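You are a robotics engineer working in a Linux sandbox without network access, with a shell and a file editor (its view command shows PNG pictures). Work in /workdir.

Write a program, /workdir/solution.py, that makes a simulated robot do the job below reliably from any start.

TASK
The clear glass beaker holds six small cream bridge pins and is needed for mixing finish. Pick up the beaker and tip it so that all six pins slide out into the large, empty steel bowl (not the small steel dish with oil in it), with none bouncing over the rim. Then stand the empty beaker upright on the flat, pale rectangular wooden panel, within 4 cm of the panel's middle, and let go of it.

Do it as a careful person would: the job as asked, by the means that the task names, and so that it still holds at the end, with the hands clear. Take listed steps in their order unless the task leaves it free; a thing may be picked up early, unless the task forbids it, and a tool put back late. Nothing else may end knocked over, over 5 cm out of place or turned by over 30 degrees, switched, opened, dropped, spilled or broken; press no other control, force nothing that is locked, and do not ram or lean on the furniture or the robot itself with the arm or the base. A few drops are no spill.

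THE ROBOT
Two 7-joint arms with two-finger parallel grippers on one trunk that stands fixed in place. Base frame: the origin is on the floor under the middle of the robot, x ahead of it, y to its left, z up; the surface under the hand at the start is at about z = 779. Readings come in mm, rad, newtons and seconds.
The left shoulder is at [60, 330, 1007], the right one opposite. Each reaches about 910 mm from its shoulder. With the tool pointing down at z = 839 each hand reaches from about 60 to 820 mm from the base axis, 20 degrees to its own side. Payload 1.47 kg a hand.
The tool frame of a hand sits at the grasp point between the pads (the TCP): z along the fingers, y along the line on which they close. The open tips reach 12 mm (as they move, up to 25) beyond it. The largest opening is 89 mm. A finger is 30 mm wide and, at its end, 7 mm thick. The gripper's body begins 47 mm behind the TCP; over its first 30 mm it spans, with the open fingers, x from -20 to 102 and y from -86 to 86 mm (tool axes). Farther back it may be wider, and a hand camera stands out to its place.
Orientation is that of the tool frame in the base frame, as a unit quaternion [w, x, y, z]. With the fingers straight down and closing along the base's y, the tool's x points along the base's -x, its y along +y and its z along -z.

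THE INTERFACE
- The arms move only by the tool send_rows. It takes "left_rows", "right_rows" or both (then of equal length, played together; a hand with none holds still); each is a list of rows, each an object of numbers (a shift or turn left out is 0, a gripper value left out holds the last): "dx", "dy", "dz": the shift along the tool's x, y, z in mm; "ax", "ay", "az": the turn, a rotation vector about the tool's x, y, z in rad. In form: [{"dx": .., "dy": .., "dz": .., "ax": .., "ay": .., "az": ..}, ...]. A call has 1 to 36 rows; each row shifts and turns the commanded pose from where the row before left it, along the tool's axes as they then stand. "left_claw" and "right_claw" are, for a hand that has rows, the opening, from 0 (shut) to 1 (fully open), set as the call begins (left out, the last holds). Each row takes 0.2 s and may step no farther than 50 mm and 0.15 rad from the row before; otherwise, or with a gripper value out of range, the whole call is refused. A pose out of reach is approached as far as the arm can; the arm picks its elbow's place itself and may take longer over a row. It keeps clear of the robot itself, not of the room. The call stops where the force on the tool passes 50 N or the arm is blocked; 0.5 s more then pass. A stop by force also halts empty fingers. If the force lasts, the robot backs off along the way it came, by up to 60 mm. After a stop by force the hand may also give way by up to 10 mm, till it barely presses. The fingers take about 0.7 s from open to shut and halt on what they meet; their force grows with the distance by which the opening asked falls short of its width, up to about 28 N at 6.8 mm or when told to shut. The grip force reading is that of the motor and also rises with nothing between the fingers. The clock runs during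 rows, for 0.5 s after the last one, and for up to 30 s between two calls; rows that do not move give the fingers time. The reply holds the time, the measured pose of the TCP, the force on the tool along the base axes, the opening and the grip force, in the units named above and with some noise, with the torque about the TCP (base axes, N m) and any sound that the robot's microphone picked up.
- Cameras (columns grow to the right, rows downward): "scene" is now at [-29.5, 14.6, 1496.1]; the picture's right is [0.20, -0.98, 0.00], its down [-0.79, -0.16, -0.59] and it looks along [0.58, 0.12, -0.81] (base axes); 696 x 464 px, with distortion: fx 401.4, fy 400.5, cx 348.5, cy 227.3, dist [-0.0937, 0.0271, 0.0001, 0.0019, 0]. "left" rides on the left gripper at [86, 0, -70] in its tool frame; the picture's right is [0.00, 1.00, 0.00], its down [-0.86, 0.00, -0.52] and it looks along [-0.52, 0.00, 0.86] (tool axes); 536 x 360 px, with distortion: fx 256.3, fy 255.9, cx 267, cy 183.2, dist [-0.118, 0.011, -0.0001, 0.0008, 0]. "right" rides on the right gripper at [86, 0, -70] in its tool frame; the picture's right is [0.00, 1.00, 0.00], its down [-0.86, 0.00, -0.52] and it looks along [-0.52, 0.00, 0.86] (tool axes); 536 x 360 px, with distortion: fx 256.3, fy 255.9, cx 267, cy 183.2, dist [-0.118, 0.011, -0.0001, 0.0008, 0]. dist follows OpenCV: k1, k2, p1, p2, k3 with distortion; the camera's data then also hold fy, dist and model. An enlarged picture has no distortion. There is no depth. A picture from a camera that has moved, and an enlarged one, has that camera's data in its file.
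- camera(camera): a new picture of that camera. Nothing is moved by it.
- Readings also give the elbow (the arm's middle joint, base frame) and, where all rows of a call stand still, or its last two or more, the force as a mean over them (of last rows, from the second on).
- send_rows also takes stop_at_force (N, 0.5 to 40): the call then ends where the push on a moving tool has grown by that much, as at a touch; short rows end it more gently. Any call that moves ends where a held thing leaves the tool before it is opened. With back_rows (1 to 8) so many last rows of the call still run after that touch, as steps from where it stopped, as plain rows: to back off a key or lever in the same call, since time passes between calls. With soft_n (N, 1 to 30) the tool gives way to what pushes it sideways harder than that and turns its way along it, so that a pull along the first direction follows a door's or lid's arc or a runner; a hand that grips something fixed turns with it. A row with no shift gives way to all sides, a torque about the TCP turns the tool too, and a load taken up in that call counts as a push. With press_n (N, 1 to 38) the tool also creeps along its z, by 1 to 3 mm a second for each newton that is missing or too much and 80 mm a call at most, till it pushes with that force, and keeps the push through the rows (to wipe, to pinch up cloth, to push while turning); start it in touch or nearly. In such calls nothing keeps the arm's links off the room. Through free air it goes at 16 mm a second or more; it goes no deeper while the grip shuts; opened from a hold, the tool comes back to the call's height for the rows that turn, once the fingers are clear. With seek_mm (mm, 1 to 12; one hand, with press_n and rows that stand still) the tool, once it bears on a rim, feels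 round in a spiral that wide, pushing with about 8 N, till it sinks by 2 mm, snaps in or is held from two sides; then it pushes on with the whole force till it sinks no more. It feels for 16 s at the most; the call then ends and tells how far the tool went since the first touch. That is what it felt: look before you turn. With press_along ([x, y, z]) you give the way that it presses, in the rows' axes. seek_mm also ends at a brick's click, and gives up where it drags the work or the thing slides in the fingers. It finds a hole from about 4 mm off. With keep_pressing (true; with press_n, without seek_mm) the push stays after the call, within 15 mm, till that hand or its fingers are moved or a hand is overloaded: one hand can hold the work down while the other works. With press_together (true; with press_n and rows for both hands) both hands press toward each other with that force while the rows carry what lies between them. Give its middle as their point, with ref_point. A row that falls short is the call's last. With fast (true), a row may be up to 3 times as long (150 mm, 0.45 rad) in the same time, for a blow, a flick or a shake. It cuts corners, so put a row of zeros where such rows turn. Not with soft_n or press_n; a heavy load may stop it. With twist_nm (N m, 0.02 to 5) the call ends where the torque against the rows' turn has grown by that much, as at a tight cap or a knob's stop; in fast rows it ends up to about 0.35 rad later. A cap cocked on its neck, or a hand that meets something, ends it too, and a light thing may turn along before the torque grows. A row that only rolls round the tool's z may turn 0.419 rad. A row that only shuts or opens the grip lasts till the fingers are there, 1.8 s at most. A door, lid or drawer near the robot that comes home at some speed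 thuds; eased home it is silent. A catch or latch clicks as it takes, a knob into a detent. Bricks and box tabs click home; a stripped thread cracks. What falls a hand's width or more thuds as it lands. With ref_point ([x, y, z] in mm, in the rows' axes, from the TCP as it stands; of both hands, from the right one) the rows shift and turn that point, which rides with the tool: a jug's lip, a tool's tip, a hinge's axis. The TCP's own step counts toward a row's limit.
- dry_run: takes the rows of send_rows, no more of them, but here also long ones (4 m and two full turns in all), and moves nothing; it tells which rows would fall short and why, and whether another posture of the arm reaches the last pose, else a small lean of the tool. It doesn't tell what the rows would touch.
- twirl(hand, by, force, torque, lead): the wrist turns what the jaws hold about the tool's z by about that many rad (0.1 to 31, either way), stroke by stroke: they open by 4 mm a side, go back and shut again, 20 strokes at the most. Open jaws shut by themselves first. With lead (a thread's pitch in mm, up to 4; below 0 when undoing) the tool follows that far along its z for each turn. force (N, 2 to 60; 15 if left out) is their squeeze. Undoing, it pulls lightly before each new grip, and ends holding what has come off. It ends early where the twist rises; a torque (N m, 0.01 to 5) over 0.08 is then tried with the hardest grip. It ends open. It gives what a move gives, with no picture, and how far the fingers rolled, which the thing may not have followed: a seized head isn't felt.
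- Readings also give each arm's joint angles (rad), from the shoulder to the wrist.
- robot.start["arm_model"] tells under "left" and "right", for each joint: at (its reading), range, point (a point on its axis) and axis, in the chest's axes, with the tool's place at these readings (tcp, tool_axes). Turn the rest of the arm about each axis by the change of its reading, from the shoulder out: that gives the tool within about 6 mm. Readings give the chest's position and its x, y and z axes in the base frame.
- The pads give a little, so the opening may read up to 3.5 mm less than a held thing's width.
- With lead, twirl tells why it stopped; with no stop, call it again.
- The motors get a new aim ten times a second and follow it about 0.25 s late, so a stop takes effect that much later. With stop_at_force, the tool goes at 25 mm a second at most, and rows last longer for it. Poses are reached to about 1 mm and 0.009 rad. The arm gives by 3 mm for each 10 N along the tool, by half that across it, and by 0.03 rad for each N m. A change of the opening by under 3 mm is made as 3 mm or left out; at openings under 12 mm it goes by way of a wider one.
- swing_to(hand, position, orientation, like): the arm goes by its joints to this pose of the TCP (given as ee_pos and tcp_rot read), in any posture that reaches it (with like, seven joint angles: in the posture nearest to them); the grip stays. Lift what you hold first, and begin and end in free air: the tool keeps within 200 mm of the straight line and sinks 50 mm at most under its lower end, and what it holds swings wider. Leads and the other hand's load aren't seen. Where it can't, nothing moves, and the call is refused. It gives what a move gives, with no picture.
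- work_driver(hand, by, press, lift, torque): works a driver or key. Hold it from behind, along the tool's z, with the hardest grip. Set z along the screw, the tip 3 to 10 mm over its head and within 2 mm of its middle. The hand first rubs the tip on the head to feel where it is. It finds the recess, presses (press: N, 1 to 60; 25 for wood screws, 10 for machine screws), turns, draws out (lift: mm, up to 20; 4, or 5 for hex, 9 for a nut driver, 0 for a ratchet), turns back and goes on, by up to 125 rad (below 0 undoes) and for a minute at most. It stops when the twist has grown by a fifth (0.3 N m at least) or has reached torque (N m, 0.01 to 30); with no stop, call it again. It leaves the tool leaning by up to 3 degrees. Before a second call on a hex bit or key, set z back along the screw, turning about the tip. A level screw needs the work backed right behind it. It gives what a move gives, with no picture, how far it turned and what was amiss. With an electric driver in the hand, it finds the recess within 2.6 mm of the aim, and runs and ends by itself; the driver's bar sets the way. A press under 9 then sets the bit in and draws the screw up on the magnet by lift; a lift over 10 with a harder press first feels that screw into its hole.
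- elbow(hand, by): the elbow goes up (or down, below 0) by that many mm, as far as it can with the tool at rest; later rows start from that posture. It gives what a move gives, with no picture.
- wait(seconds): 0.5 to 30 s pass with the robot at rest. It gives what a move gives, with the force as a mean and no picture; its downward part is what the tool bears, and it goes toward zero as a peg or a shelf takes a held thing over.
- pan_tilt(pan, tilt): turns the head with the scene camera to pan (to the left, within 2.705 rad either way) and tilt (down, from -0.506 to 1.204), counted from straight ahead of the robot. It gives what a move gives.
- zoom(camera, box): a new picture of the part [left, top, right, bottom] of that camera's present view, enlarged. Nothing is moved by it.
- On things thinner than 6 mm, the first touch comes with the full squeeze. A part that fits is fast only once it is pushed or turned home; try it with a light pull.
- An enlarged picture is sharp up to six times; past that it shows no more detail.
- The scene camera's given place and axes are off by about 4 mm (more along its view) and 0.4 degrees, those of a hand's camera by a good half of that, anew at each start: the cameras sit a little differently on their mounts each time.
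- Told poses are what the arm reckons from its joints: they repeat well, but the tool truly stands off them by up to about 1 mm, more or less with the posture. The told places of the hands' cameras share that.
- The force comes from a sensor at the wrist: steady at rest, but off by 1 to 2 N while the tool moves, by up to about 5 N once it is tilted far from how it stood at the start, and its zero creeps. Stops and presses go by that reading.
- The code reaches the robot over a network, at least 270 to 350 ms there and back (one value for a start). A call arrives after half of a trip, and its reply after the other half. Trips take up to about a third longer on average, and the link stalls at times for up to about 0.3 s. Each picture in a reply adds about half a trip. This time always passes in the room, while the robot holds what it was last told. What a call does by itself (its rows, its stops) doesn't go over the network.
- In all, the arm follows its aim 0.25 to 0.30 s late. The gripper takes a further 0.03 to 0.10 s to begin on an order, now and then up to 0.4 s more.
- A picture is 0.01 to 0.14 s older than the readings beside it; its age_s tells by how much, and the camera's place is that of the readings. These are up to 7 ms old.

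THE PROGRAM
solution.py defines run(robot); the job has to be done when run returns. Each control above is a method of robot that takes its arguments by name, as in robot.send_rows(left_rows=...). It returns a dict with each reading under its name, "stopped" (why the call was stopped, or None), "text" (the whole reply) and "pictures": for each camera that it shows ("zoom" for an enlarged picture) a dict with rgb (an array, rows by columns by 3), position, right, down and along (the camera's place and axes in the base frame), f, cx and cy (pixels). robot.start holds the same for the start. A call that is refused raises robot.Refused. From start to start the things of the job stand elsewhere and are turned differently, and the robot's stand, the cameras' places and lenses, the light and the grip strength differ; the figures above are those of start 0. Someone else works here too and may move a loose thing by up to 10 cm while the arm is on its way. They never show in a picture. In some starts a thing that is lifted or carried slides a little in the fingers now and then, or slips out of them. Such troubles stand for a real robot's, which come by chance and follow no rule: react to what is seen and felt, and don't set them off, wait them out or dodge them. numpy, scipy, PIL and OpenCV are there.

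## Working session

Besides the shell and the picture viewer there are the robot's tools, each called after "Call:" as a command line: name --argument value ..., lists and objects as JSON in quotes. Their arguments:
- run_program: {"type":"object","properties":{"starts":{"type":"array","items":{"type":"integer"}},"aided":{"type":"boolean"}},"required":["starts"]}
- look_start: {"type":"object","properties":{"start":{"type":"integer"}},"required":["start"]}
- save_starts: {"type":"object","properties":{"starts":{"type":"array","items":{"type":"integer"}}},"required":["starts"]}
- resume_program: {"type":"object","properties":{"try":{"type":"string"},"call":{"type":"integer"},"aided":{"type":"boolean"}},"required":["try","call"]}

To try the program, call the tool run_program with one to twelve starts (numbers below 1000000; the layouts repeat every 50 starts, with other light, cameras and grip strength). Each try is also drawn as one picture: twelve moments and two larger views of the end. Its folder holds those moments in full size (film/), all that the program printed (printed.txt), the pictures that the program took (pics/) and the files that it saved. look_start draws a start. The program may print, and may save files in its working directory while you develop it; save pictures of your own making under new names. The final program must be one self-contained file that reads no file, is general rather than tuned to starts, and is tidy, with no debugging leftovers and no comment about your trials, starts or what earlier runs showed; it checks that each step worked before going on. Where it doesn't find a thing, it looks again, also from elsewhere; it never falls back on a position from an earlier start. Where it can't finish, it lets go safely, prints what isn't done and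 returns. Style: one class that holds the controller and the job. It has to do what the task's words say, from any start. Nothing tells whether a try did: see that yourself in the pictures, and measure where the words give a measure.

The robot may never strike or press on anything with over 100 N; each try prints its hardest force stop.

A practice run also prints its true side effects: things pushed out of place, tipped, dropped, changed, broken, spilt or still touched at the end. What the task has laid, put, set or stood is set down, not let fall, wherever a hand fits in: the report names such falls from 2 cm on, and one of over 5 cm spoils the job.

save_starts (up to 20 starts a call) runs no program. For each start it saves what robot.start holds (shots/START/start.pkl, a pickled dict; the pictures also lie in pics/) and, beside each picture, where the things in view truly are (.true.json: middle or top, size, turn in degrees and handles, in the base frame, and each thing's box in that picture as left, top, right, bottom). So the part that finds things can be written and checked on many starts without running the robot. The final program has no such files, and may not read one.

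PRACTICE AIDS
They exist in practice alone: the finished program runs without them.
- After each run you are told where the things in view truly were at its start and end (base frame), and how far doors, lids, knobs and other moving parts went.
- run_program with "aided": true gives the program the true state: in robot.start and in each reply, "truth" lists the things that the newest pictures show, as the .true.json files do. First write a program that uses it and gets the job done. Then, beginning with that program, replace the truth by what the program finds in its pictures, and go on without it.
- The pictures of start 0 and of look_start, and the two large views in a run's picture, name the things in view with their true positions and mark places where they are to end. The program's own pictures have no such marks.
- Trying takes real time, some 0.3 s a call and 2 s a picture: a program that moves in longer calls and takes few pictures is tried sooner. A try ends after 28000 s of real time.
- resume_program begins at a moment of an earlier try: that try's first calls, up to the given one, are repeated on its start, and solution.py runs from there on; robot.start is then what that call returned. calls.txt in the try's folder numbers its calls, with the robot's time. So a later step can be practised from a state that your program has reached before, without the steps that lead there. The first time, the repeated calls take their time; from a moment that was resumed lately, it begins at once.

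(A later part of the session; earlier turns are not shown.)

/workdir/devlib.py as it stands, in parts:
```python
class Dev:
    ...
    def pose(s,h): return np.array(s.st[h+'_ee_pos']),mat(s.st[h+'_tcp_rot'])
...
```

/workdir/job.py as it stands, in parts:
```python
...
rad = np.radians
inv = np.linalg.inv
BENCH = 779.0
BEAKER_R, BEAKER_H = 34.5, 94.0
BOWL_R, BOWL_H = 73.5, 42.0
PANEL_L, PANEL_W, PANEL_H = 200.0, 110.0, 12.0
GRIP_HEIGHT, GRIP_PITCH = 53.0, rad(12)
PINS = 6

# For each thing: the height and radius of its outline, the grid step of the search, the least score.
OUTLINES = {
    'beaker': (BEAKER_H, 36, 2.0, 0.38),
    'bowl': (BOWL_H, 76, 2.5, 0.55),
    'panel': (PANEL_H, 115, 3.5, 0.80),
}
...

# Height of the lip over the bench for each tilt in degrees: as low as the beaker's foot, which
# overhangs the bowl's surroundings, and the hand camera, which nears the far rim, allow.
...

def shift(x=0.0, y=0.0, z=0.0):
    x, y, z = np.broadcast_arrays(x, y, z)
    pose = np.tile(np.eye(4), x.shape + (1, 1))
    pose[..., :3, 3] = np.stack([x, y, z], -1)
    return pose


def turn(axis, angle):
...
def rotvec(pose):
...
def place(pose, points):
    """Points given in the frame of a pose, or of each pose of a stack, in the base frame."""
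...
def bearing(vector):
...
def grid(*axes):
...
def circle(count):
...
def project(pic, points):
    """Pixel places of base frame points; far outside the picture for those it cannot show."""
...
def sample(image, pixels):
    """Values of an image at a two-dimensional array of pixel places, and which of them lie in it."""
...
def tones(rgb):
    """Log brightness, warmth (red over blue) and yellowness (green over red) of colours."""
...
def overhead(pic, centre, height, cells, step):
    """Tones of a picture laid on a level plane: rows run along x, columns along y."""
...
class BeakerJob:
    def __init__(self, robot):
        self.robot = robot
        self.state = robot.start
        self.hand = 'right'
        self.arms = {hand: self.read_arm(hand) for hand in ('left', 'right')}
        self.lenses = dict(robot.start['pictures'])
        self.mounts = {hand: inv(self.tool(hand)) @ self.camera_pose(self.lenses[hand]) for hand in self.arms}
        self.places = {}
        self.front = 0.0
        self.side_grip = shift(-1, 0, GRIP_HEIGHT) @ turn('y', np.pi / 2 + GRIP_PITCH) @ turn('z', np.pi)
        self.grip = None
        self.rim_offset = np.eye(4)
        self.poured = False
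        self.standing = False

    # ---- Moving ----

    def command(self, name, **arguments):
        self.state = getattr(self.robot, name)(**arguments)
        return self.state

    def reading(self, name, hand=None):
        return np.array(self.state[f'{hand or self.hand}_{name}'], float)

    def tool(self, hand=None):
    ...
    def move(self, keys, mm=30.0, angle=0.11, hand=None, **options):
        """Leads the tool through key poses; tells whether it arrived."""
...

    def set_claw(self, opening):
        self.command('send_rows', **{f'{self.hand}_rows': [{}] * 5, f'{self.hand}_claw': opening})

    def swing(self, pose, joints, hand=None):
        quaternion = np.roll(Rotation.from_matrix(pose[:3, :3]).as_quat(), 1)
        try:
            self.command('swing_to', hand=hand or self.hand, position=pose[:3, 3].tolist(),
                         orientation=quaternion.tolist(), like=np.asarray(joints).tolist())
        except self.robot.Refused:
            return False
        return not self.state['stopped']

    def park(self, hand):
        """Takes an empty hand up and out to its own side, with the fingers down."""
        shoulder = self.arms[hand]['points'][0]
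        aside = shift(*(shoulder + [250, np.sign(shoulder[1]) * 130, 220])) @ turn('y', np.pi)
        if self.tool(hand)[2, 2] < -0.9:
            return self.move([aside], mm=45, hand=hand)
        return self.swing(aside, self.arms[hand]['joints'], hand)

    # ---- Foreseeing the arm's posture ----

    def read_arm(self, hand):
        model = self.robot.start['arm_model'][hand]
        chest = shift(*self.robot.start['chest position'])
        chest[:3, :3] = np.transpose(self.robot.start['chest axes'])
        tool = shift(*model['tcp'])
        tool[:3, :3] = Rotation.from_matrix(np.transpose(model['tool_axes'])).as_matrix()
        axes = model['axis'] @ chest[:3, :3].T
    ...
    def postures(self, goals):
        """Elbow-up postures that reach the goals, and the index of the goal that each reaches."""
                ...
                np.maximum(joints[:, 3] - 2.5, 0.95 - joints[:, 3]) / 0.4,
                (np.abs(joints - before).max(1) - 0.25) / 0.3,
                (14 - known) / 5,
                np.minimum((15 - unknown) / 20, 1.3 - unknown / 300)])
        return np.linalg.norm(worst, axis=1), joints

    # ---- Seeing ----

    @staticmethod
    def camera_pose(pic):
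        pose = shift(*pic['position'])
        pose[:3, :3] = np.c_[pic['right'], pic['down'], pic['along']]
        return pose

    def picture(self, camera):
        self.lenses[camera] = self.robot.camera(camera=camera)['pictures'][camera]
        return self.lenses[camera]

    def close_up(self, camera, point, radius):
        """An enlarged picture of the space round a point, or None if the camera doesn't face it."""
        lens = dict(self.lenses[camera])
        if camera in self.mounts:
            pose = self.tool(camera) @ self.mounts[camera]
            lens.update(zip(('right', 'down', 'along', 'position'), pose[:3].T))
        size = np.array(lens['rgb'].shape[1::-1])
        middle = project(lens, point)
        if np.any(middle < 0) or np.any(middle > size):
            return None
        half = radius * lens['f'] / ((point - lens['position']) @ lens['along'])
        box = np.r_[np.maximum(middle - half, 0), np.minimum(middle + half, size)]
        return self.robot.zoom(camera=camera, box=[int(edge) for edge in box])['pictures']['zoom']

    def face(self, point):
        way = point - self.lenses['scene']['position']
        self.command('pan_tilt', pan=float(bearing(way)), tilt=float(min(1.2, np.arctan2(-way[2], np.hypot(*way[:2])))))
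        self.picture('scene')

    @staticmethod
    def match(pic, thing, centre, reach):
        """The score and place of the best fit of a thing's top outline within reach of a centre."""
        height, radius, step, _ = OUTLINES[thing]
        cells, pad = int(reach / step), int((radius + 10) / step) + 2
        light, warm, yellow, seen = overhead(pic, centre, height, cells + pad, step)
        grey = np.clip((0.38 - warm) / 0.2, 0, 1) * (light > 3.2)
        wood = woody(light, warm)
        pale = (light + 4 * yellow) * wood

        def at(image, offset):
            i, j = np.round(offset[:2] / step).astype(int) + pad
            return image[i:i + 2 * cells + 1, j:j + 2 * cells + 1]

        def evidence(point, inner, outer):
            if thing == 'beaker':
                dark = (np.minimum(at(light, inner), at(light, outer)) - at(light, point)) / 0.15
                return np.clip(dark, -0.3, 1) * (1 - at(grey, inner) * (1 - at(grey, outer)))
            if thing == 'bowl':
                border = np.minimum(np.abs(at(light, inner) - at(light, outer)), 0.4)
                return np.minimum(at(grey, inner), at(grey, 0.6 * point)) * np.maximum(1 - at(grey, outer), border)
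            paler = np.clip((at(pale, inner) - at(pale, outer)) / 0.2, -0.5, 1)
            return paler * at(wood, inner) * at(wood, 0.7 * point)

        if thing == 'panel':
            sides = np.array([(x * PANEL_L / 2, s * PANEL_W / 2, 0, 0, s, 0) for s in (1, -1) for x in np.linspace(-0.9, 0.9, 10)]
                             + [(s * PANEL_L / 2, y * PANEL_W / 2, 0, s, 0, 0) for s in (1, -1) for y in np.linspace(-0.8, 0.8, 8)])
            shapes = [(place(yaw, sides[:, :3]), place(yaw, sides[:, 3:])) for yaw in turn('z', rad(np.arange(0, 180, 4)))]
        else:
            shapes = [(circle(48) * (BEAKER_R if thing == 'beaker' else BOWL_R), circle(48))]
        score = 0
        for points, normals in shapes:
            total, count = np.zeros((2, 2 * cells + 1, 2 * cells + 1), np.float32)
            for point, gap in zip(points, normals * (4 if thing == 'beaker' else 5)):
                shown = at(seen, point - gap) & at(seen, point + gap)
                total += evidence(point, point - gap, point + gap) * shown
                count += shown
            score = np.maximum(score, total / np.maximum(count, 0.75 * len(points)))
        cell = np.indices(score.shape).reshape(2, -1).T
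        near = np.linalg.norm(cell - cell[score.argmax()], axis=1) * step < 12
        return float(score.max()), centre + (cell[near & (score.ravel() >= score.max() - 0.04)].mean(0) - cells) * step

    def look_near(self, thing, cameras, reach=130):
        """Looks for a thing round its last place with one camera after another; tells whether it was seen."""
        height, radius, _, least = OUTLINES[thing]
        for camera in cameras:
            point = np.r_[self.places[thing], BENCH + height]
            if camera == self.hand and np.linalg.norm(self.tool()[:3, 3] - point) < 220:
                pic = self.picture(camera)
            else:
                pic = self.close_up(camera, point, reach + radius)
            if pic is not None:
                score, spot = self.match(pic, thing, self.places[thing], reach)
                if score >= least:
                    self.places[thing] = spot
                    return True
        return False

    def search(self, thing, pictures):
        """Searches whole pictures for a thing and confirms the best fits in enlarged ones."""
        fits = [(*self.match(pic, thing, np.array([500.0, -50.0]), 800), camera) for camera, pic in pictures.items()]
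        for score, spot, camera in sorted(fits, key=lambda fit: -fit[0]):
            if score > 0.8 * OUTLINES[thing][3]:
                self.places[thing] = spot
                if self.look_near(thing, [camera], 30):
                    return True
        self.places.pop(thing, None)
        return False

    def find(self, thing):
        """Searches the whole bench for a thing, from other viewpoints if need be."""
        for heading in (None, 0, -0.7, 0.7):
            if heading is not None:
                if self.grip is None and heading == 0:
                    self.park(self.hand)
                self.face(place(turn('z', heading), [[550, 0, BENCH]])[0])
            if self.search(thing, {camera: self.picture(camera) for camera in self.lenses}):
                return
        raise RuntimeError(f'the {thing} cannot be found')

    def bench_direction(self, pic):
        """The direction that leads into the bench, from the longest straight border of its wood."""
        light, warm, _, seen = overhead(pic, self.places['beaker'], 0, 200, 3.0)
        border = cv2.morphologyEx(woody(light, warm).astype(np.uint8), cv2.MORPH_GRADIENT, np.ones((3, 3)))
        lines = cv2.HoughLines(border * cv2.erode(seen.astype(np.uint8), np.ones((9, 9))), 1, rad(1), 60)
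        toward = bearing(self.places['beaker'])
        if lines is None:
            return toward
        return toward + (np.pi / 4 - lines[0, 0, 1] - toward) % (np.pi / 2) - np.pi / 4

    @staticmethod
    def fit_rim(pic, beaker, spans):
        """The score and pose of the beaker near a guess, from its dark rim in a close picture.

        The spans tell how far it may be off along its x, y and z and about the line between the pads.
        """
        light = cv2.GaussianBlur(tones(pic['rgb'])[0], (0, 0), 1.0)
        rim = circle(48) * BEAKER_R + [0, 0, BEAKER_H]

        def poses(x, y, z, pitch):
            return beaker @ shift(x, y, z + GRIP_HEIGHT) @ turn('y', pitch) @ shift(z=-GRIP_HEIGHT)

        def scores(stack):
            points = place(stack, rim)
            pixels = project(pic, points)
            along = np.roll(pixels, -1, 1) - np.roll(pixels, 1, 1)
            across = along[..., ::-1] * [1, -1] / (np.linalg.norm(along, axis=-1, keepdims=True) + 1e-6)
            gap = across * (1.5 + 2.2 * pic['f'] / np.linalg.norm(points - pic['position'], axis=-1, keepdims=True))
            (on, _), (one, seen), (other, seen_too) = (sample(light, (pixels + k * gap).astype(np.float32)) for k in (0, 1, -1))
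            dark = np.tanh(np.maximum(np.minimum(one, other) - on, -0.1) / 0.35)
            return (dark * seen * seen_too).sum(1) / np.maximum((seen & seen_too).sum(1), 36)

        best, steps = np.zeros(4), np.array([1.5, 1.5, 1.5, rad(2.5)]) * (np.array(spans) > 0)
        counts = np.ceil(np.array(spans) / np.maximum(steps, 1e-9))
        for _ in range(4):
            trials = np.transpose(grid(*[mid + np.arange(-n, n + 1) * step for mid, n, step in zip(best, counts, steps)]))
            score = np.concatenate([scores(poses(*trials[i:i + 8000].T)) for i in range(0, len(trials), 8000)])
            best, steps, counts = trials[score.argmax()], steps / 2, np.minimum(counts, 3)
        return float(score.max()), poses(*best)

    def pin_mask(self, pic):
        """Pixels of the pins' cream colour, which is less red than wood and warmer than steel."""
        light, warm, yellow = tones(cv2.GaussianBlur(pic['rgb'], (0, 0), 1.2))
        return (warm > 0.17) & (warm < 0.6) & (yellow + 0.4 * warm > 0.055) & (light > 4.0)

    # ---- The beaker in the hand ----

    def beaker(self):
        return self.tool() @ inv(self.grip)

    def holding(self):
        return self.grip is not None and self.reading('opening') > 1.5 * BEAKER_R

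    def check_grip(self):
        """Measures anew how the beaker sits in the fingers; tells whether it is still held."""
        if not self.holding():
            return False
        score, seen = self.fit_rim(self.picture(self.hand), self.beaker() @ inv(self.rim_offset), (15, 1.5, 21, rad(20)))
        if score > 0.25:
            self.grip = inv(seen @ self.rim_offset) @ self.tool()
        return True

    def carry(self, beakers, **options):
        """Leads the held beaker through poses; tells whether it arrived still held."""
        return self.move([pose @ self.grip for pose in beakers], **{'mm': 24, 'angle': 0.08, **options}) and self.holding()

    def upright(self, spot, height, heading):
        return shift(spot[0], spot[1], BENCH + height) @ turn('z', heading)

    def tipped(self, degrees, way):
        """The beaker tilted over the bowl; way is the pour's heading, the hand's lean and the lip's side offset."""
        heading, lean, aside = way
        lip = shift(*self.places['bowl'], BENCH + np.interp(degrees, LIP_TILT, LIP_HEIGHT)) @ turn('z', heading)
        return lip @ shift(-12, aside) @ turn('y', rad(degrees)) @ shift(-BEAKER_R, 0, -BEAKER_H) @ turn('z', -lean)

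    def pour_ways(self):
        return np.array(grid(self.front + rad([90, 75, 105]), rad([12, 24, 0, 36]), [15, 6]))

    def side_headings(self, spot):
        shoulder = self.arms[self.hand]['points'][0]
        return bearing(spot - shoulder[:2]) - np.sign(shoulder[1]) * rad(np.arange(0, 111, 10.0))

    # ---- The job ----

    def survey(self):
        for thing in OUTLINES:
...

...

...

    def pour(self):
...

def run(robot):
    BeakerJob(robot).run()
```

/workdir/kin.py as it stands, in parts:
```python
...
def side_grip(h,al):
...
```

```bash
cd /workdir && cp job.py job_v1.py && python3 - <<'EOF'
s=open('job.py').read()
def rep(a,b,cnt=1):
    global s
    assert s.count(a)>=1,a
    s=s.replace(a,b) if cnt==0 else s.replace(a,b,cnt)
def cut(a,b,new):
    global s
    i=s.index(a); j=s.index(b,i); s=s[:i]+new+s[j:]

rep("BEAKER_R, BEAKER_H = 34.5, 94.0\n","BEAKER_R, BEAKER_H = 35.0, 94.0\nBOTTOM_R, BOTTOM_H = 31.5, 3.0\n")
rep("BOWL_R, BOWL_H = 73.5, 42.0\n","BOWL_R, BOWL_H, PIN_LEVEL = 73.5, 42.0, 17.0\n")
rep("PINS = 6\n","PINS = 6\nATTEMPTS = 8\nLEAST_FIT = 0.3\n")
cut("# Height of the lip","def shift",'''# For each tilt in degrees: how far short of the bowl's middle the lip stays, and its height over the bench.
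# At the first tilt the hand camera overlooks the bowl. From there the lip goes as low as the beaker's foot,
# which overhangs the bowl's surroundings, and the hand camera, which nears the far rim, allow.
LIP_TILT = (55, 65, 85, 95, 105, 115, 125, 145)
LIP_SHORT = (60, 20, 20, 20, 20, 20, 20, 20)
LIP_HEIGHT = (200, 135, 92, 76, 59, 49, 54, 84)


''')
cut("        self.front = 0.0","    # ---- Moving",'''        self.front = None
        self.side_grip = shift(-4, 0, GRIP_HEIGHT) @ turn('y', np.pi / 2 + GRIP_PITCH) @ turn('z', np.pi)
        self.grip = None        # the tool's pose in the beaker's frame, while it is held
        self.rest = None        # the pose in which the beaker last stood, while the hand is at work on it
        self.way = None         # the way of pouring, while the beaker is over the bowl
        self.counted = None     # the number of pins seen in the bowl after the pour
        self.standing = False

''')
cut("    def set_claw","    def swing",'''    def lead(self, keys, **options):
        if not self.move(keys, **options):
            raise RuntimeError('the hand did not get through')

    def set_claw(self, opening):
        self.command('send_rows', **{f'{self.hand}_rows': [{}] * 5, f'{self.hand}_claw': opening})

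''')
cut("    def swing","    def park",'''    def swing(self, pose, joints, hand=None):
        quaternion = np.roll(Rotation.from_matrix(pose[:3, :3]).as_quat(), 1)
        self.command('swing_to', hand=hand or self.hand, position=pose[:3, 3].tolist(),
                     orientation=quaternion.tolist(), like=np.asarray(joints).tolist())
        if self.state['stopped']:
            raise RuntimeError('the arm did not get through')

''')
cut("        if self.tool(hand)[2, 2] < -0.9","    # ---- Foreseeing",'''        if self.tool(hand)[2, 2] < -0.99:
            self.move([aside], mm=45, hand=hand)
        else:
            self.swing(aside, self.arms[hand]['joints'], hand)

''')
cut("    def look_near","    def search",'''    def look_near(self, thing, cameras, reach=130):
        """Looks for a thing round its last place with one camera after another; tells whether it was seen.

        A thing that is partly hidden still counts as seen if it fits best where it was before.
        """
        height, radius, _, least = OUTLINES[thing]
        point, confirmed = np.r_[self.places[thing], BENCH + height], False
        for camera in cameras:
            if camera in self.arms and np.linalg.norm(self.tool(camera)[:3, 3] - point) < 260:
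                pic = self.picture(camera)
            else:
                pic = self.close_up(camera, point, reach + radius)
            if pic is not None:
                score, spot = self.match(pic, thing, point[:2], reach)
                if score >= least:
                    self.places[thing] = spot
                    return True
                confirmed |= reach > 100 and score > 0.7 * least and np.linalg.norm(spot - point[:2]) < 12
        return confirmed

''')
cut("    def search","    def bench_direction",'''    def search(self, thing, pictures):
        """Searches whole pictures for a thing and confirms the best fits in enlarged ones."""
        fits = [(*self.match(pic, thing, np.array([500.0, -50.0]), 800), camera) for camera, pic in pictures.items()]
        for score, spot, camera in sorted(fits, key=lambda fit: -fit[0]):
            if score > 0.8 * OUTLINES[thing][3]:
                self.places[thing] = spot
                if self.look_near(thing, [camera], 30):
                    return True
        self.places.pop(thing, None)
        return False

    def find(self, thing):
        """Searches the whole bench for a thing with the hands out of the way, turning the head if need be."""
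        self.park(self.hand)
        for heading in (-0.2, -0.9, 0.5):
            self.face(place(turn('z', heading), [[550, 0, BENCH]])[0])
            if self.search(thing, {camera: self.picture(camera) for camera in self.lenses}):
                return
        raise RuntimeError(f'the {thing} cannot be found')

''')
cut("    @staticmethod\n    def fit_rim","def run(robot)",'''    @staticmethod
    def fit_beaker(pic, guess, ranges):
        """The score and pose of the beaker near a guess, from its rim and bottom in a close picture.

        The ranges hold its least and greatest shift along its x, y and z and turn about the line between the pads.
        """
        light = cv2.GaussianBlur(tones(pic['rgb'])[0], (0, 0), 0.8)
        slope_u, slope_v = cv2.Sobel(light, -1, 1, 0, scale=1 / 8), cv2.Sobel(light, -1, 0, 1, scale=1 / 8)
        edges = np.dstack([slope_u ** 2 - slope_v ** 2, 2 * slope_u * slope_v, slope_u ** 2 + slope_v ** 2])
        ring = circle(40)
        outline = np.r_[ring * BEAKER_R + [0, 0, BEAKER_H], ring[::2] * BOTTOM_R + [0, 0, BOTTOM_H]]
        onward = outline + np.cross([0, 0, 1], np.r_[ring, ring[::2]])

        def poses(x, y, z, pitch):
            return guess @ shift(z=GRIP_HEIGHT) @ turn('y', pitch) @ shift(x, y, z - GRIP_HEIGHT)

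        def scores(stack, directions):
            points = place(stack, outline)
            pixels = project(pic, points)
            along = project(pic, place(stack, onward)) - pixels
            normal = along[..., ::-1] * [1, -1] / (np.linalg.norm(along, axis=-1, keepdims=True) + 1e-6)
            found, seen = sample(directions, pixels)
            u, v = np.moveaxis(normal, -1, 0)
            edge = (found[..., 0] * (u * u - v * v) + found[..., 1] * 2 * u * v) * seen
            gap = normal * (1.5 + 2.2 * pic['f'] / np.linalg.norm(points - pic['position'], axis=-1, keepdims=True))
            on, inner, outer = (sample(light, (pixels + k * gap)[:, :40].astype(np.float32))[0] for k in (0, 1, -1))
            dark = np.tanh(np.maximum(np.minimum(inner, outer) - on, -0.1) / 0.35) * seen[:, :40]
            return (edge[:, :40].mean(1) + dark.mean(1) + 0.7 * edge[:, 40:].mean(1)) / 2.7

        steps = np.array([2, 2, 2, rad(3)]) * (np.ptp(ranges, axis=1) > 0)
        axes = [np.arange(low, high + 1e-6, step or 1) for (low, high), step in zip(ranges, steps)]
        for blur in (2.5, 1.5, 1.0, 1.0):
            smooth = cv2.GaussianBlur(edges, (0, 0), blur)
            directions = smooth[..., :2] / (smooth[..., 2:] + 4e-4)
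            trials = np.transpose(grid(*axes))
            score = np.concatenate([scores(poses(*trials[i:i + 8000].T), directions) for i in range(0, len(trials), 8000)])
            best, steps = trials[score.argmax()], steps / 2
            axes = [np.unique(middle + step * np.arange(-3, 4)) for middle, step in zip(best, steps)]
        return float(score.max()), poses(*best)

    def count_pins(self):
        """The number of pins on the bowl's floor: bars of a colour that is warmer than the steel."""
        pic = self.close_up(self.hand, np.r_[self.places['bowl'], BENCH + PIN_LEVEL], 80) or self.picture(self.hand)
        light, warm, _, seen = overhead(pic, self.places['bowl'], PIN_LEVEL, 130, 0.5)
        floor = seen & (np.hypot(*np.indices(light.shape) - 130) < 130)
        cream = np.clip((warm - np.median(warm[floor]) - 0.12) / 0.1, 0, 1) * floor
        if cream.max() < 1:
            return 0
        cream = np.pad(cream * np.clip(1 + (light - np.percentile(light[cream == 1], 90)) / 1.3, 0, 1), 32)
        x, y = (np.indices((65, 65)) - 32) * 0.5
        along = np.abs([x * np.cos(angle) + y * np.sin(angle) for angle in rad(np.arange(0, 180, 7.5))])
        across = np.roll(along, 12, 0)
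        bars = (along < 13) & (across < 1.6)
        for count in range(PINS):
            fits = np.array([cv2.filter2D(cream, -1, bar / bar.sum())[32:-32, 32:-32] for bar in bars])
            if fits.max() < 0.36:
                return count
            k, i, j = np.unravel_index(fits.argmax(), fits.shape)
            cream[i:i + 65, j:j + 65] *= (along[k] > 15) | (across[k] > 3.2)
        return PINS

    # ---- The beaker in the hand ----

    def beaker(self):
        return self.tool() @ inv(self.grip)

    def holding(self):
        return self.grip is not None and self.reading('opening') > 1.5 * BEAKER_R

    def check_grip(self):
        """Sees how the beaker sits in the fingers now; tells whether that is still a good grip."""
        ideal = self.tool() @ inv(self.side_grip)
        score, seen = self.fit_beaker(self.picture(self.hand), ideal, [(-16, 16), (-3, 3), (-50, 40), rad([-60, 24])])
        if score > LEAST_FIT:
            seen = seen @ shift(y=-(inv(ideal) @ seen)[1, 3])
            change = self.grip @ inv(self.tool()) @ seen
            if np.linalg.norm(place(change, [[0, 0, GRIP_HEIGHT]]) - [0, 0, GRIP_HEIGHT]) > 6 or abs(rotvec(change)[1]) > rad(4.5):
                self.grip = inv(seen) @ self.tool()
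        ahead, _, up = self.grip[:3, 3] - self.side_grip[:3, 3]
        return score > LEAST_FIT and abs(ahead) < 10 and abs(up) < 18 and abs(rotvec(self.grip @ inv(self.side_grip))[1]) < rad(15)

    def carry(self, beakers, firmly=False, **options):
        """Leads the held beaker through poses and sees that it is still held, firmly if that is asked."""
        arrived = self.move([pose @ self.grip for pose in beakers], **{'mm': 24, 'angle': 0.08, **options})
        if not self.holding():
            raise RuntimeError('the beaker has slipped out of the fingers')
        if not arrived:
            raise RuntimeError('the beaker could not be carried where it should go')
        if not self.check_grip() and firmly:
            raise RuntimeError('the beaker has slid in the fingers')

    @staticmethod
    def upright(spot, height, heading):
        return shift(spot[0], spot[1], BENCH + height) @ turn('z', heading)

    def beside(self, beaker, back, up):
        """The tool's pose on its way to the grip of a standing beaker."""
        return beaker @ shift(-back, 0, up) @ self.side_grip

    def tipped(self, degrees, way):
        """The beaker tilted over the bowl; way is the pour's heading, the hand's lean and the lip's side offset."""
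        heading, lean, aside = way
        short, height = (np.interp(degrees, LIP_TILT, table) for table in (LIP_SHORT, LIP_HEIGHT))
        lip = self.upright(self.places['bowl'], height, heading) @ shift(-short, aside)
        return lip @ turn('y', rad(degrees)) @ shift(-BEAKER_R, 0, -BEAKER_H) @ turn('z', -lean)

    def pour_ways(self):
        return np.array(grid(self.front + rad([90, 75, 105]), rad([12, 24, 0, 36]), [15, 6]))

    def side_headings(self, spot):
        shoulder = self.arms[self.hand]['points'][0]
        return bearing(spot - shoulder[:2]) - np.sign(shoulder[1]) * rad(np.arange(0, 111, 10.0))

    # ---- Choosing the easiest way ----

    def plan_grip(self):
        """The heading and posture for the grip from which the rest of the job is easiest."""
        headings = self.side_headings(self.places['beaker'])
        joints, index = self.postures(self.beside(self.upright(self.places['beaker'], 0, headings), 80, 190))
        if not len(joints):
            raise RuntimeError('the beaker is out of reach')
        beakers = self.upright(self.places['beaker'], 0, headings[index])
        route = [self.beside(beakers, back, up) for back, up in ((80, 190), (80, 8), (0, 0), (0, 60))]
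        strain, lifted = self.strain(joints, route)
        best = np.argsort(strain, kind='stable')[:12]
        if self.counted is None:
            ways = self.pour_ways()
            grips, way = grid(best, np.arange(ways.shape[1]))
            pour = [self.tipped(tilt, ways[:, way]) @ self.side_grip for tilt in LIP_TILT[:-1]]
            further = self.strain(lifted[grips], [route[-1][grips]] + pour)[0].reshape(len(best), -1).min(1)
            best = best[np.argsort(np.hypot(strain[best], further), kind='stable')]
        if strain[best[0]] > 3:
            raise RuntimeError('there is no room to grip the beaker')
        return headings[index[best[0]]], joints[best[0]]

    def easiest(self, route, deed):
        """The index of the easiest among routes of the held beaker, given as a stack of poses for each key."""
        joints = np.tile(self.reading('joint angles'), (len(route[0]), 1))
        strain = self.strain(joints, [self.tool()] + [poses @ self.grip for poses in route])[0]
        if strain.min() > 3:
            raise RuntimeError(f'the {self.hand} arm cannot {deed} from this grip')
        return strain.argmin()

    def plan_pour(self):
        ways = self.pour_ways()
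        return ways[:, self.easiest([self.tipped(tilt, ways) for tilt in LIP_TILT[:-1]], 'pour')]

    def plan_stand(self):
        beakers = self.upright(self.places['panel'], PANEL_H, self.side_headings(self.places['panel']))
        route = [beakers @ shift(-back, 0, up) for back, up in ((0, 35), (0, 0), (80, 8), (80, 100))]
        return beakers[self.easiest(route, 'reach the panel')]

    # ---- The job ----

    def survey(self):
        """Makes sure of the things' places and of the way that the bench runs."""
        self.park('left' if self.hand == 'right' else 'right')
        for thing in OUTLINES:
            if thing not in self.places or not self.look_near(thing, sorted(self.lenses, key=lambda camera: camera != 'scene')):
                self.find(thing)
        self.face(np.r_[np.mean(list(self.places.values()), 0), BENCH])
        if self.front is None:
            self.front = self.bench_direction(self.lenses['scene'])

    def see_standing(self, guess, span, rise):
        """The pose of the standing beaker near a guess, as the hand camera sees it."""
        score, seen = self.fit_beaker(self.picture(self.hand), guess, [(-span, span), (-span, span), (-rise, rise), (0, 0)])
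        if score < LEAST_FIT:
            raise RuntimeError('the beaker does not stand where it should')
        self.places['beaker'] = seen[:2, 3]
        seen[2, 3] = BENCH + (PANEL_H if seen[2, 3] - BENCH > PANEL_H / 2 else 0)
        return seen

    def pick_up(self):
        """Grips the standing beaker from the side and lifts it."""
        heading, joints = self.plan_grip()
        planned = self.upright(self.places['beaker'], 0, heading)
        self.swing(self.beside(planned, 80, 190), joints)
        self.rest = planned
        self.lead([self.beside(planned, 80, 110)])
        if not self.look_near('beaker', [self.hand]) or np.linalg.norm(self.places['beaker'] - planned[:2, 3]) > 25:
            raise RuntimeError('the beaker has been moved')
        self.rest = self.see_standing(self.upright(self.places['beaker'], PANEL_H / 2, heading), 16, 12)
        for back, up, span in ((80, 8, 30), (35, 0, 8), (0, 0, 6)):
            self.lead([self.beside(self.rest, back, up)], mm=5, stop_at_force=6)
            self.rest = self.see_standing(self.rest, span, 12)
        self.standing = False
        self.set_claw(0.0)
        self.grip = inv(self.rest) @ self.tool()
        self.grip[1, 3] = 0
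        self.rest = self.beaker()
        if not self.holding():
            raise RuntimeError('the fingers have missed the beaker')
        self.carry([self.rest @ shift(z=15)], firmly=True, mm=5)
        self.carry([self.rest @ shift(z=60)], firmly=True, mm=12)

    def overlook_bowl(self):
        """Brings the beaker, tilted a little, to where the hand camera overlooks the bowl."""
        for _ in range(3):
            aim, self.way = self.places['bowl'], self.plan_pour()
            self.carry([self.tipped(LIP_TILT[0], self.way)], firmly=True)
            if not self.look_near('bowl', [self.hand, 'scene']):
                break
            if np.linalg.norm(self.places['bowl'] - aim) < 20:
                return
        raise RuntimeError('the bowl has been moved')

    def tip(self, first, last, **options):
        tilts = [first] + sorted((tilt for tilt in LIP_TILT if (tilt - first) * (last - tilt) > 0), reverse=last < first) + [last]
        self.carry([self.tipped(tilt, self.way) for tilt in tilts], **options)

    def pour(self):
        """Tips the pins into the bowl, farther if not all of them are seen there, and comes back upright."""
        for steepest in (125, 140):
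            self.overlook_bowl()
            aim = self.places['bowl']
            self.tip(55, 85, firmly=True, mm=10, angle=0.04)
            if not self.look_near('bowl', [self.hand]) or np.linalg.norm(self.places['bowl'] - aim) > 20:
                self.places['bowl'] = aim
                raise RuntimeError('the bowl has been moved')
            self.places['bowl'] = aim
            self.tip(85, 98, firmly=True, mm=5, angle=0.022)
            self.tip(98, steepest, mm=5, angle=0.022)
            self.tip(steepest, 55, mm=12, angle=0.06)
            self.look_near('bowl', [self.hand])
            count = self.count_pins()
            if count == PINS:
                break
        self.counted = count
        self.come_back()

    def come_back(self):
        """Brings the beaker upright over the place where it stood, by way of the pour's first pose if it is tipped."""
        tilt = np.degrees(np.arccos(min(1, self.beaker()[2, 2])))
        if self.way is not None and tilt > 60:
            self.tip(tilt, 55, mm=12, angle=0.06)
        self.way = None
        self.carry([self.rest @ shift(z=60)])

    def stand_on_panel(self):
        """Stands the beaker on the middle of the panel and lets go."""
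        other = 'left' if self.hand == 'right' else 'right'
        self.look_near('panel', ['scene', other])
        for _ in range(3):
            goal = self.plan_stand()
            self.carry([goal @ shift(z=35)])
            if not self.look_near('panel', [other, 'scene']):
                break
            if np.linalg.norm(self.places['panel'] - goal[:2, 3]) < 15:
                goal[:2, 3] = (goal[:2, 3] + self.places['panel']) / 2
                return self.put_down(goal)
        raise RuntimeError('the panel has been moved')

    def put_down(self, goal):
        """Lowers the beaker till it is felt to stand, and takes the hand away."""
        self.carry([goal @ shift(z=15)], mm=8)
        self.rest = goal
        for depth in (10, 14, 18):
            self.move([goal @ shift(z=-depth) @ self.grip], mm=1.5, stop_at_force=3)
            if self.state['stopped'] and self.beaker()[2, 3] < goal[2, 3] + 8:
                break
        self.places['beaker'] = goal[:2, 3]
        self.let_go()

    def let_go(self):
        """Opens the fingers and draws them back from the beaker's place."""
        self.set_claw(1.0)
        self.grip = None
        back = 80 - np.linalg.norm(self.tool()[:2, 3] - self.rest[:2, 3])
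        if back > 5 and self.tool()[2, 3] < BENCH + BEAKER_H + 30:
            self.lead([self.tool() @ shift(z=-back)], mm=12)

    def inspect(self):
        """Sees that the beaker stands upright near the middle of the panel."""
        self.lead([self.beside(self.rest, 80, 12)], mm=12)
        beaker = self.see_standing(self.rest, 30, 16)
        self.retreat()
        if not self.look_near('panel', sorted(self.lenses, key=lambda camera: camera != 'scene')):
            self.find('panel')
        if np.linalg.norm(beaker[:2, 3] - self.places['panel']) > 30:
            raise RuntimeError('the beaker stands too far from the middle of the panel')
        self.standing = True

    def retreat(self):
        """Puts a held beaker back where it stood and takes the hand up and clear."""
        if self.rest is None:
            return
        if self.holding():
            self.check_grip()
            self.come_back()
            self.put_down(self.rest)
        elif self.grip is not None or self.tool()[2, 3] < BENCH + BEAKER_H + 30:
            self.let_go()
        self.move([shift(z=max(0, BENCH + 243 - self.tool()[2, 3])) @ self.tool()])
        if self.way is not None:
            self.move([self.beside(self.rest, 80, 190)])
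        self.rest = self.way = None

    def run(self):
        for thing in OUTLINES:
            self.search(thing, self.robot.start['pictures'])
        for attempt in range(ATTEMPTS + 1):
            try:
                self.retreat()
                if attempt == ATTEMPTS:
                    break
                self.survey()
                self.pick_up()
                if self.counted is None:
                    self.pour()
                self.stand_on_panel()
                self.inspect()
                break
            except (RuntimeError, self.robot.Refused) as trouble:
                print(f'Setback: {trouble}.')
        if self.counted != PINS:
            print(f'Not done: {self.counted or 0} of the {PINS} pins were seen in the bowl.')
        if not self.standing:
            print('Not done: the beaker does not stand on the middle of the panel.')
        if self.counted == PINS and self.standing:
            print('Done: the pins lie in the bowl and the beaker stands on the panel.')


''')
open('job.py','w').write(s)
EOF
cat > devwrap.py <<'EOF'


# ---- development wrapper ----
import builtins as _b, pickle as _pk
np.set_printoptions(precision=1, suppress=True, linewidth=220)
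_NAMES = {'beaker': 'mixing beaker', 'bowl': 'steel parts dish', 'panel': 'spruce panel'}
_LOG = open('log.txt', 'w')
def _log(*a):
    t = ' '.join(map(str, a)); _LOG.write(t + '\n'); _LOG.flush()
def print(*a):
    _log('>>', *a); _b.print(*a)
class _Spy:
    def __init__(s, r):
        s.r = r; s.start = r.start; s.Refused = r.Refused; s.T = {}; s.n = 0; s.pins = []; s.note(r.start)
    def note(s, rep):
        s.fresh = set()
        for t in rep.get('truth') or []:
            if t['name'] in _NAMES.values():
                old = s.T.get(t['name'])
                if old and (t['name'] != 'mixing beaker' or s.job.grip is None) and np.linalg.norm(np.subtract(old['centre'], t['centre'])) > 6:
                    print('   !! MOVED #%d' % s.n, t['name'], old['centre'], t['centre'], t['tilt'])
                s.T[t['name']] = t; s.fresh.add(t['name'])
        s.pins = [t['centre'] for t in rep.get('truth') or [] if t['name'] == 'bridge pin']
    def __getattr__(s, name):
        def f(**k):
            s.n += 1
            try: rep = getattr(s.r, name)(**k)
            except s.Refused as e:
                print('   !! REFUSED', name, e); raise
            s.note(rep)
            if 'time' in rep:
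                h = 'left' if 'left_rows' in k or k.get('hand') == 'left' else 'right'
                extra = [l[:150] for l in rep['text'].split('\n') if not l.startswith(('left_', 'right_', 'chest', 'head', 'time', 'right joints', 'left joints', 'stopped in'))]
                b = s.T.get('mixing beaker') if 'mixing beaker' in s.fresh else None
                _log('#%d %.0fs %s %s n%d' % (s.n, rep['time'], name, h[0], len(k.get(h + '_rows', []))), [round(x) for x in rep[h + '_ee_pos']], [round(x, 2) for x in rep[h + '_joint angles']], 'F', rep[h + '_contact_force'], 'op', rep[h + '_opening'], rep[h + '_finger_force'],
                      (b['centre'], b['tilt']) if b else '', ('STOP ' + str(rep['stopped'])[:90]) if rep['stopped'] else '')
                if rep['stopped'] and k.get('stop_at_force') != 3: print('   !! STOP #%d' % s.n, str(rep['stopped'])[:120])
                if extra: print('   !! #%d' % s.n, extra)
            return rep
        return f
class _Dev(BeakerJob):
    def match(self, pic, thing, centre, reach, *a, **k):
        r = BeakerJob.match(pic, thing, centre, reach, *a, **k); t = self.robot.T.get(_NAMES[thing])
        _log('     match #%d' % self.robot.n, thing, 'reach', reach, '%.2f' % r[0], r[1], 'err', r[1] - t['centre'][:2] if t else '')
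        return r
    def fit_beaker(self, pic, guess, ranges):
        sc, B = BeakerJob.fit_beaker(pic, guess, ranges); t = self.robot.T.get('mixing beaker')
        c = place(B, [[0, 0, 47.5]])[0]
        rel = self.side_grip @ inv(self.tool()) @ B
        _log('     rim #%d %.2f' % (self.robot.n, sc), 'in hand', place(rel, [[0, 0, GRIP_HEIGHT]])[0] - [0, 0, GRIP_HEIGHT], 'pitch %.1f' % np.degrees(rotvec(rel)[1]), 'tilt %.1f' % np.degrees(np.arccos(np.clip(B[2, 2], -1, 1))), 'err', (c - t['centre'], t['tilt']) if t else '')
        self.fits.append(dict(n=self.robot.n, pos=pic['position'], guess=guess, ranges=ranges, truth=t, score=sc, B=B)); _pk.dump(self.fits, open('fits.pkl', 'wb'))
        return sc, B
    def check_grip(self):
        g = self.grip; r = BeakerJob.check_grip(self)
        if self.grip is not g: print('   !! slid #%d' % self.robot.n, self.side_grip[:3, 3] - self.grip[:3, 3], '%.0f deg' % -np.degrees(rotvec(self.grip @ inv(self.side_grip))[1]))
        return r
    def count_pins(self):
        n = BeakerJob.count_pins(self); _log('     count', n, self.robot.pins)
        if n != PINS: print('   !! count', n)
        return n
    def strain(self, joints, keys):
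        s, q = BeakerJob.strain(self, joints, keys)
        _log('     strain min %.2f of %d' % (s.min(), len(s)), q[s.argmin()].round(2).tolist())
        return s, q
def run(robot):
    spy = _Spy(robot); j = spy.job = _Dev(spy); j.fits = []
    j.run()
EOF
cat job.py devwrap.py > solution.py; python3 -c "import job"; python3 -m pyflakes job.py 2>&1 | head
```

```text
python3.13: No module named pyflakes
```

Call:
run_program --starts '[5,6,7,9,11,12]' --aided true

```text
start 5: the program ran to its end; ended at 102 s after 54 calls; force stops 0; side effects: none; picture: runs/008_start5/film.png
truly, at the start (base frame, mm): mixing beaker middle [445.0, 22.0, 827.0], turned -90.0 degrees; steel parts dish middle [614.0, -234.0, 800.0], turned -39.0 degrees; spruce panel middle [463.0, 230.0, 785.0], turned 99.0 degrees
truly, at the end (base frame, mm): mixing beaker middle [464.0, 229.0, 839.0], turned -100.0 degrees; steel parts dish middle [614.0, -234.0, 800.0], turned -39.0 degrees; spruce panel middle [463.0, 230.0, 785.0], turned 99.0 degrees; spare rosewood fretboard middle [585.0, 110.0, 783.0], turned -90.0 degrees; bone saddle blank middle [623.0, -10.0, 781.0], turned -90.0 degrees; bone saddle blank middle [637.0, -13.0, 781.0], turned -90.0 degrees; bone saddle blank middle [650.0, -16.0, 781.0], turned -90.0 degrees; oil dish middle [715.0, 0.0, 791.0], turned -90.0 degrees; felt oiling pad middle [790.0, 10.0, 805.0], turned -90.0 degrees; felt waxing pad middle [810.0, 290.0, 805.0], turned -90.0 degrees; polishing cloth middle [703.0, 428.0, 782.0], its own corners [[610.0, 525.0, 784.0], [604.0, 341.0, 782.0], [790.0, 334.0, 783.0], [795.0, 518.0, 782.0]], 100% lying open; saddle screw bag middle [878.0, -24.0, 1024.0], turned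 -90.0 degrees; pot nut bag middle [877.0, -24.0, 950.0], turned -90.0 degrees
truly, parts that move: bench scale tare button slides from 0 (shut) to 2 (open) mm: -0 at the start, -0 to -0 on the way, -0 at the end; vice jaw slides from 0 (shut) to 80 (open) mm: -0 at the start, -0 to -0 on the way, -0 at the end; vice screw bar turns from 0 (shut) to 200 (open) degrees: -0 at the start, -0 to -0 on the way, -0 at the end; second right small parts cabinet drawer slides from 0 (shut) to 125 (open) mm: 0 at the start, 0 to 0 on the way, 0 at the end; top right small parts cabinet drawer slides from 0 (shut) to 125 (open) mm: 0 at the start, 0 to 0 on the way, 0 at the end; third right small parts cabinet drawer slides from 0 (shut) to 125 (open) mm: 0 at the start, 0 to 0 on the way, 0 at the end; third third small parts cabinet drawer slides from 0 (shut) to 125 (open) mm: 0 at the start, 0 to 0 on the way, 0 at the end; bottom right small parts cabinet drawer slides from 0 (shut) to 125 (open) mm: 0 at the start, 0 to 0 on the way, 0 at the end
   !! slid #32 [ 5.7  0.  -2.6] -6 deg
Done: the pins lie in the bowl and the beaker stands on the panel.

start 6: the program ran to its end; ended at 103 s after 55 calls; force stops 0; side effects: none; picture: runs/008_start6/film.png
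truly, at the start (base frame, mm): mixing beaker middle [495.0, 72.0, 827.0], turned -90.0 degrees; steel parts dish middle [655.0, -188.0, 800.0], turned -41.0 degrees; spruce panel middle [438.0, 348.0, 785.0], turned -12.0 degrees; spare rosewood fretboard middle [635.0, 160.0, 783.0], turned -90.0 degrees
truly, at the end (base frame, mm): mixing beaker middle [432.0, 341.0, 839.0], turned -95.0 degrees; steel parts dish middle [655.0, -188.0, 800.0], turned -41.0 degrees; spruce panel middle [438.0, 348.0, 785.0], turned -12.0 degrees; spare rosewood fretboard middle [635.0, 160.0, 783.0], turned -90.0 degrees; bone saddle blank middle [673.0, 40.0, 781.0], turned -90.0 degrees; bone saddle blank middle [687.0, 37.0, 781.0], turned -90.0 degrees; bone saddle blank middle [700.0, 34.0, 781.0], turned -90.0 degrees
truly, parts that move: bench scale tare button slides from 0 (shut) to 2 (open) mm: -0 at the start, -0 to -0 on the way, -0 at the end; vice jaw slides from 0 (shut) to 80 (open) mm: -0 at the start, -0 to -0 on the way, -0 at the end; vice screw bar turns from 0 (shut) to 200 (open) degrees: -0 at the start, -0 to -0 on the way, -0 at the end; third right small parts cabinet drawer slides from 0 (shut) to 125 (open) mm: 0 at the start, 0 to 0 on the way, 0 at the end; second third small parts cabinet drawer slides from 0 (shut) to 125 (open) mm: 0 at the start, 0 to 0 on the way, 0 at the end; top third small parts cabinet drawer slides from 0 (shut) to 125 (open) mm: 0 at the start, 0 to 0 on the way, 0 at the end; third third small parts cabinet drawer slides from 0 (shut) to 125 (open) mm: 0 at the start, 0 to 0 on the way, 0 at the end; bottom right small parts cabinet drawer slides from 0 (shut) to 125 (open) mm: 0 at the start, 0 to 0 on the way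, 0 at the end
   !! slid #47 [ 5.2  0.  -5.4] -5 deg
Done: the pins lie in the bowl and the beaker stands on the panel.

start 7: the program ran to its end; ended at 102 s after 54 calls; force stops 0; side effects: none; picture: runs/008_start7/film.png
truly, at the start (base frame, mm): mixing beaker middle [495.0, -28.0, 827.0], turned -90.0 degrees; steel parts dish middle [714.0, -343.0, 800.0], turned -149.0 degrees; spruce panel middle [472.0, 156.0, 785.0], turned -14.0 degrees; spare rosewood fretboard middle [635.0, 60.0, 783.0], turned -90.0 degrees
truly, at the end (base frame, mm): mixing beaker middle [470.0, 154.0, 839.0], turned -98.0 degrees; steel parts dish middle [714.0, -343.0, 800.0], turned -149.0 degrees; spruce panel middle [472.0, 156.0, 785.0], turned -14.0 degrees; spare rosewood fretboard middle [635.0, 60.0, 783.0], turned -90.0 degrees; bone saddle blank middle [673.0, -60.0, 781.0], turned -90.0 degrees; bone saddle blank middle [686.0, -63.0, 781.0], turned -90.0 degrees; bone saddle blank middle [700.0, -66.0, 781.0], turned -90.0 degrees; oil dish middle [765.0, -50.0, 791.0], turned -90.0 degrees; felt oiling pad middle [840.0, -40.0, 805.0], turned -90.0 degrees
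truly, parts that move: bench scale tare button slides from 0 (shut) to 2 (open) mm: -0 at the start, -0 to -0 on the way, -0 at the end; vice jaw slides from 0 (shut) to 80 (open) mm: -0 at the start, -0 to -0 on the way, -0 at the end; vice screw bar turns from 0 (shut) to 200 (open) degrees: -0 at the start, -0 to -0 on the way, -0 at the end; second right small parts cabinet drawer slides from 0 (shut) to 125 (open) mm: 0 at the start, 0 to 0 on the way, 0 at the end; top right small parts cabinet drawer slides from 0 (shut) to 125 (open) mm: 0 at the start, 0 to 0 on the way, 0 at the end; third right small parts cabinet drawer slides from 0 (shut) to 125 (open) mm: 0 at the start, 0 to 0 on the way, 0 at the end
   !! slid #24 [ 4.2 -0.  -1.1] -6 deg
   !! slid #34 [1.5 0.  0.9] -1 deg
Done: the pins lie in the bowl and the beaker stands on the panel.

start 9: the program ran to its end; ended at 108 s after 56 calls; force stops 0; side effects: none; picture: runs/008_start9/film.png
truly, at the start (base frame, mm): mixing beaker middle [545.0, 22.0, 827.0], turned -90.0 degrees; steel parts dish middle [774.0, -260.0, 800.0], turned 61.0 degrees; spruce panel middle [498.0, 362.0, 785.0], turned -37.0 degrees
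truly, at the end (base frame, mm): mixing beaker middle [497.0, 357.0, 839.0], turned -98.0 degrees; steel parts dish middle [774.0, -260.0, 800.0], turned 61.0 degrees; spruce panel middle [498.0, 362.0, 785.0], turned -36.0 degrees; spare rosewood fretboard middle [685.0, 110.0, 783.0], turned -90.0 degrees; polishing cloth middle [803.0, 428.0, 782.0], its own corners [[710.0, 525.0, 784.0], [704.0, 340.0, 782.0], [890.0, 334.0, 783.0], [896.0, 518.0, 782.0]], 100% lying open; bone saddle blank middle [723.0, -10.0, 781.0], turned -90.0 degrees; black jack wire middle [701.0, 609.0, 802.0]; output jack middle [720.0, 600.0, 801.0], turned -80.0 degrees
truly, parts that move: bench scale tare button slides from 0 (shut) to 2 (open) mm: -0 at the start, -0 to -0 on the way, -0 at the end; vice jaw slides from 0 (shut) to 80 (open) mm: -0 at the start, -0 to -0 on the way, -0 at the end; vice screw bar turns from 0 (shut) to 200 (open) degrees: -0 at the start, -0 to -0 on the way, -0 at the end; top third small parts cabinet drawer slides from 0 (shut) to 125 (open) mm: 0 at the start, 0 to 0 on the way, 0 at the end; second third small parts cabinet drawer slides from 0 (shut) to 125 (open) mm: 0 at the start, 0 to 0 on the way, 0 at the end; third third small parts cabinet drawer slides from 0 (shut) to 125 (open) mm: 0 at the start, 0 to 0 on the way, 0 at the end; top right small parts cabinet drawer slides from 0 (shut) to 125 (open) mm: 0 at the start, 0 to 0 on the way, 0 at the end; second right small parts cabinet drawer slides from 0 (shut) to 125 (open) mm: 0 at the start, 0 to 0 on the way, 0 at the end
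   !! slid #23 [ 4.5  0.  -5.3] -5 deg
   !! slid #30 [-0.8  0.  -1.6] 2 deg
   !! slid #33 [ 4.2 -0.  -4.3] -4 deg
Done: the pins lie in the bowl and the beaker stands on the panel.

start 11: the program ran to its end; ended at 106 s after 54 calls; force stops 0; side effects: none; picture: runs/008_start11/film.png
truly, at the start (base frame, mm): mixing beaker middle [495.0, 22.0, 827.0], turned -90.0 degrees; steel parts dish middle [610.0, -258.0, 800.0], turned 0.0 degrees; spruce panel middle [396.0, 289.0, 785.0], turned -97.0 degrees
truly, at the end (base frame, mm): mixing beaker middle [396.0, 297.0, 839.0], turned -97.0 degrees; steel parts dish middle [610.0, -258.0, 800.0], turned 0.0 degrees; spruce panel middle [396.0, 289.0, 785.0], turned -97.0 degrees; spare rosewood fretboard middle [635.0, 110.0, 783.0], turned -90.0 degrees; bone saddle blank middle [673.0, -10.0, 781.0], turned -90.0 degrees; bone saddle blank middle [686.0, -13.0, 781.0], turned -90.0 degrees
truly, parts that move: bench scale tare button slides from 0 (shut) to 2 (open) mm: -0 at the start, -0 to -0 on the way, -0 at the end; vice jaw slides from 0 (shut) to 80 (open) mm: -0 at the start, -0 to -0 on the way, -0 at the end; vice screw bar turns from 0 (shut) to 200 (open) degrees: -0 at the start, -0 to -0 on the way, -0 at the end; second right small parts cabinet drawer slides from 0 (shut) to 125 (open) mm: 0 at the start, 0 to 0 on the way, 0 at the end; top right small parts cabinet drawer slides from 0 (shut) to 125 (open) mm: 0 at the start, 0 to 0 on the way, 0 at the end; third right small parts cabinet drawer slides from 0 (shut) to 125 (open) mm: 0 at the start, 0 to 0 on the way, 0 at the end
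Done: the pins lie in the bowl and the beaker stands on the panel.

start 12: the program ran to its end; ended at 103 s after 54 calls; force stops 0; side effects: none; picture: runs/008_start12/film.png
truly, at the start (base frame, mm): mixing beaker middle [495.0, -28.0, 827.0], turned -90.0 degrees; steel parts dish middle [632.0, -306.0, 800.0], turned 108.0 degrees; spruce panel middle [455.0, 169.0, 785.0], turned -27.0 degrees
truly, at the end (base frame, mm): mixing beaker middle [461.0, 155.0, 839.0], turned -83.0 degrees; steel parts dish middle [632.0, -306.0, 800.0], turned 108.0 degrees; spruce panel middle [455.0, 169.0, 785.0], turned -27.0 degrees; spare rosewood fretboard middle [635.0, 60.0, 783.0], turned -90.0 degrees; bone saddle blank middle [673.0, -60.0, 781.0], turned -90.0 degrees; bone saddle blank middle [686.0, -63.0, 781.0], turned -90.0 degrees; bone saddle blank middle [700.0, -66.0, 781.0], turned -90.0 degrees; oil dish middle [765.0, -50.0, 791.0], turned -90.0 degrees; felt oiling pad middle [840.0, -40.0, 805.0], turned -90.0 degrees
truly, parts that move: bench scale tare button slides from 0 (shut) to 2 (open) mm: -0 at the start, -0 to -0 on the way, -0 at the end; vice jaw slides from 0 (shut) to 80 (open) mm: -0 at the start, -0 to -0 on the way, -0 at the end; vice screw bar turns from 0 (shut) to 200 (open) degrees: -0 at the start, -0 to -0 on the way, -0 at the end; third right small parts cabinet drawer slides from 0 (shut) to 125 (open) mm: 0 at the start, 0 to 0 on the way, 0 at the end; second third small parts cabinet drawer slides from 0 (shut) to 125 (open) mm: 0 at the start, 0 to 0 on the way, 0 at the end; top third small parts cabinet drawer slides from 0 (shut) to 125 (open) mm: 0 at the start, 0 to 0 on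 the way, 0 at the end; bottom right small parts cabinet drawer slides from 0 (shut) to 125 (open) mm: 0 at the start, 0 to 0 on the way, 0 at the end; third third small parts cabinet drawer slides from 0 (shut) to 125 (open) mm: 0 at the start, 0 to 0 on the way, 0 at the end
   !! slid #32 [ 7.2 -0.  -1.8] -5 deg
   !! slid #36 [1.2 0.  0.3] 0 deg
   !! slid #43 [ 5.5  0.  -1.1] -5 deg
Done: the pins lie in the bowl and the beaker stands on the panel.
```

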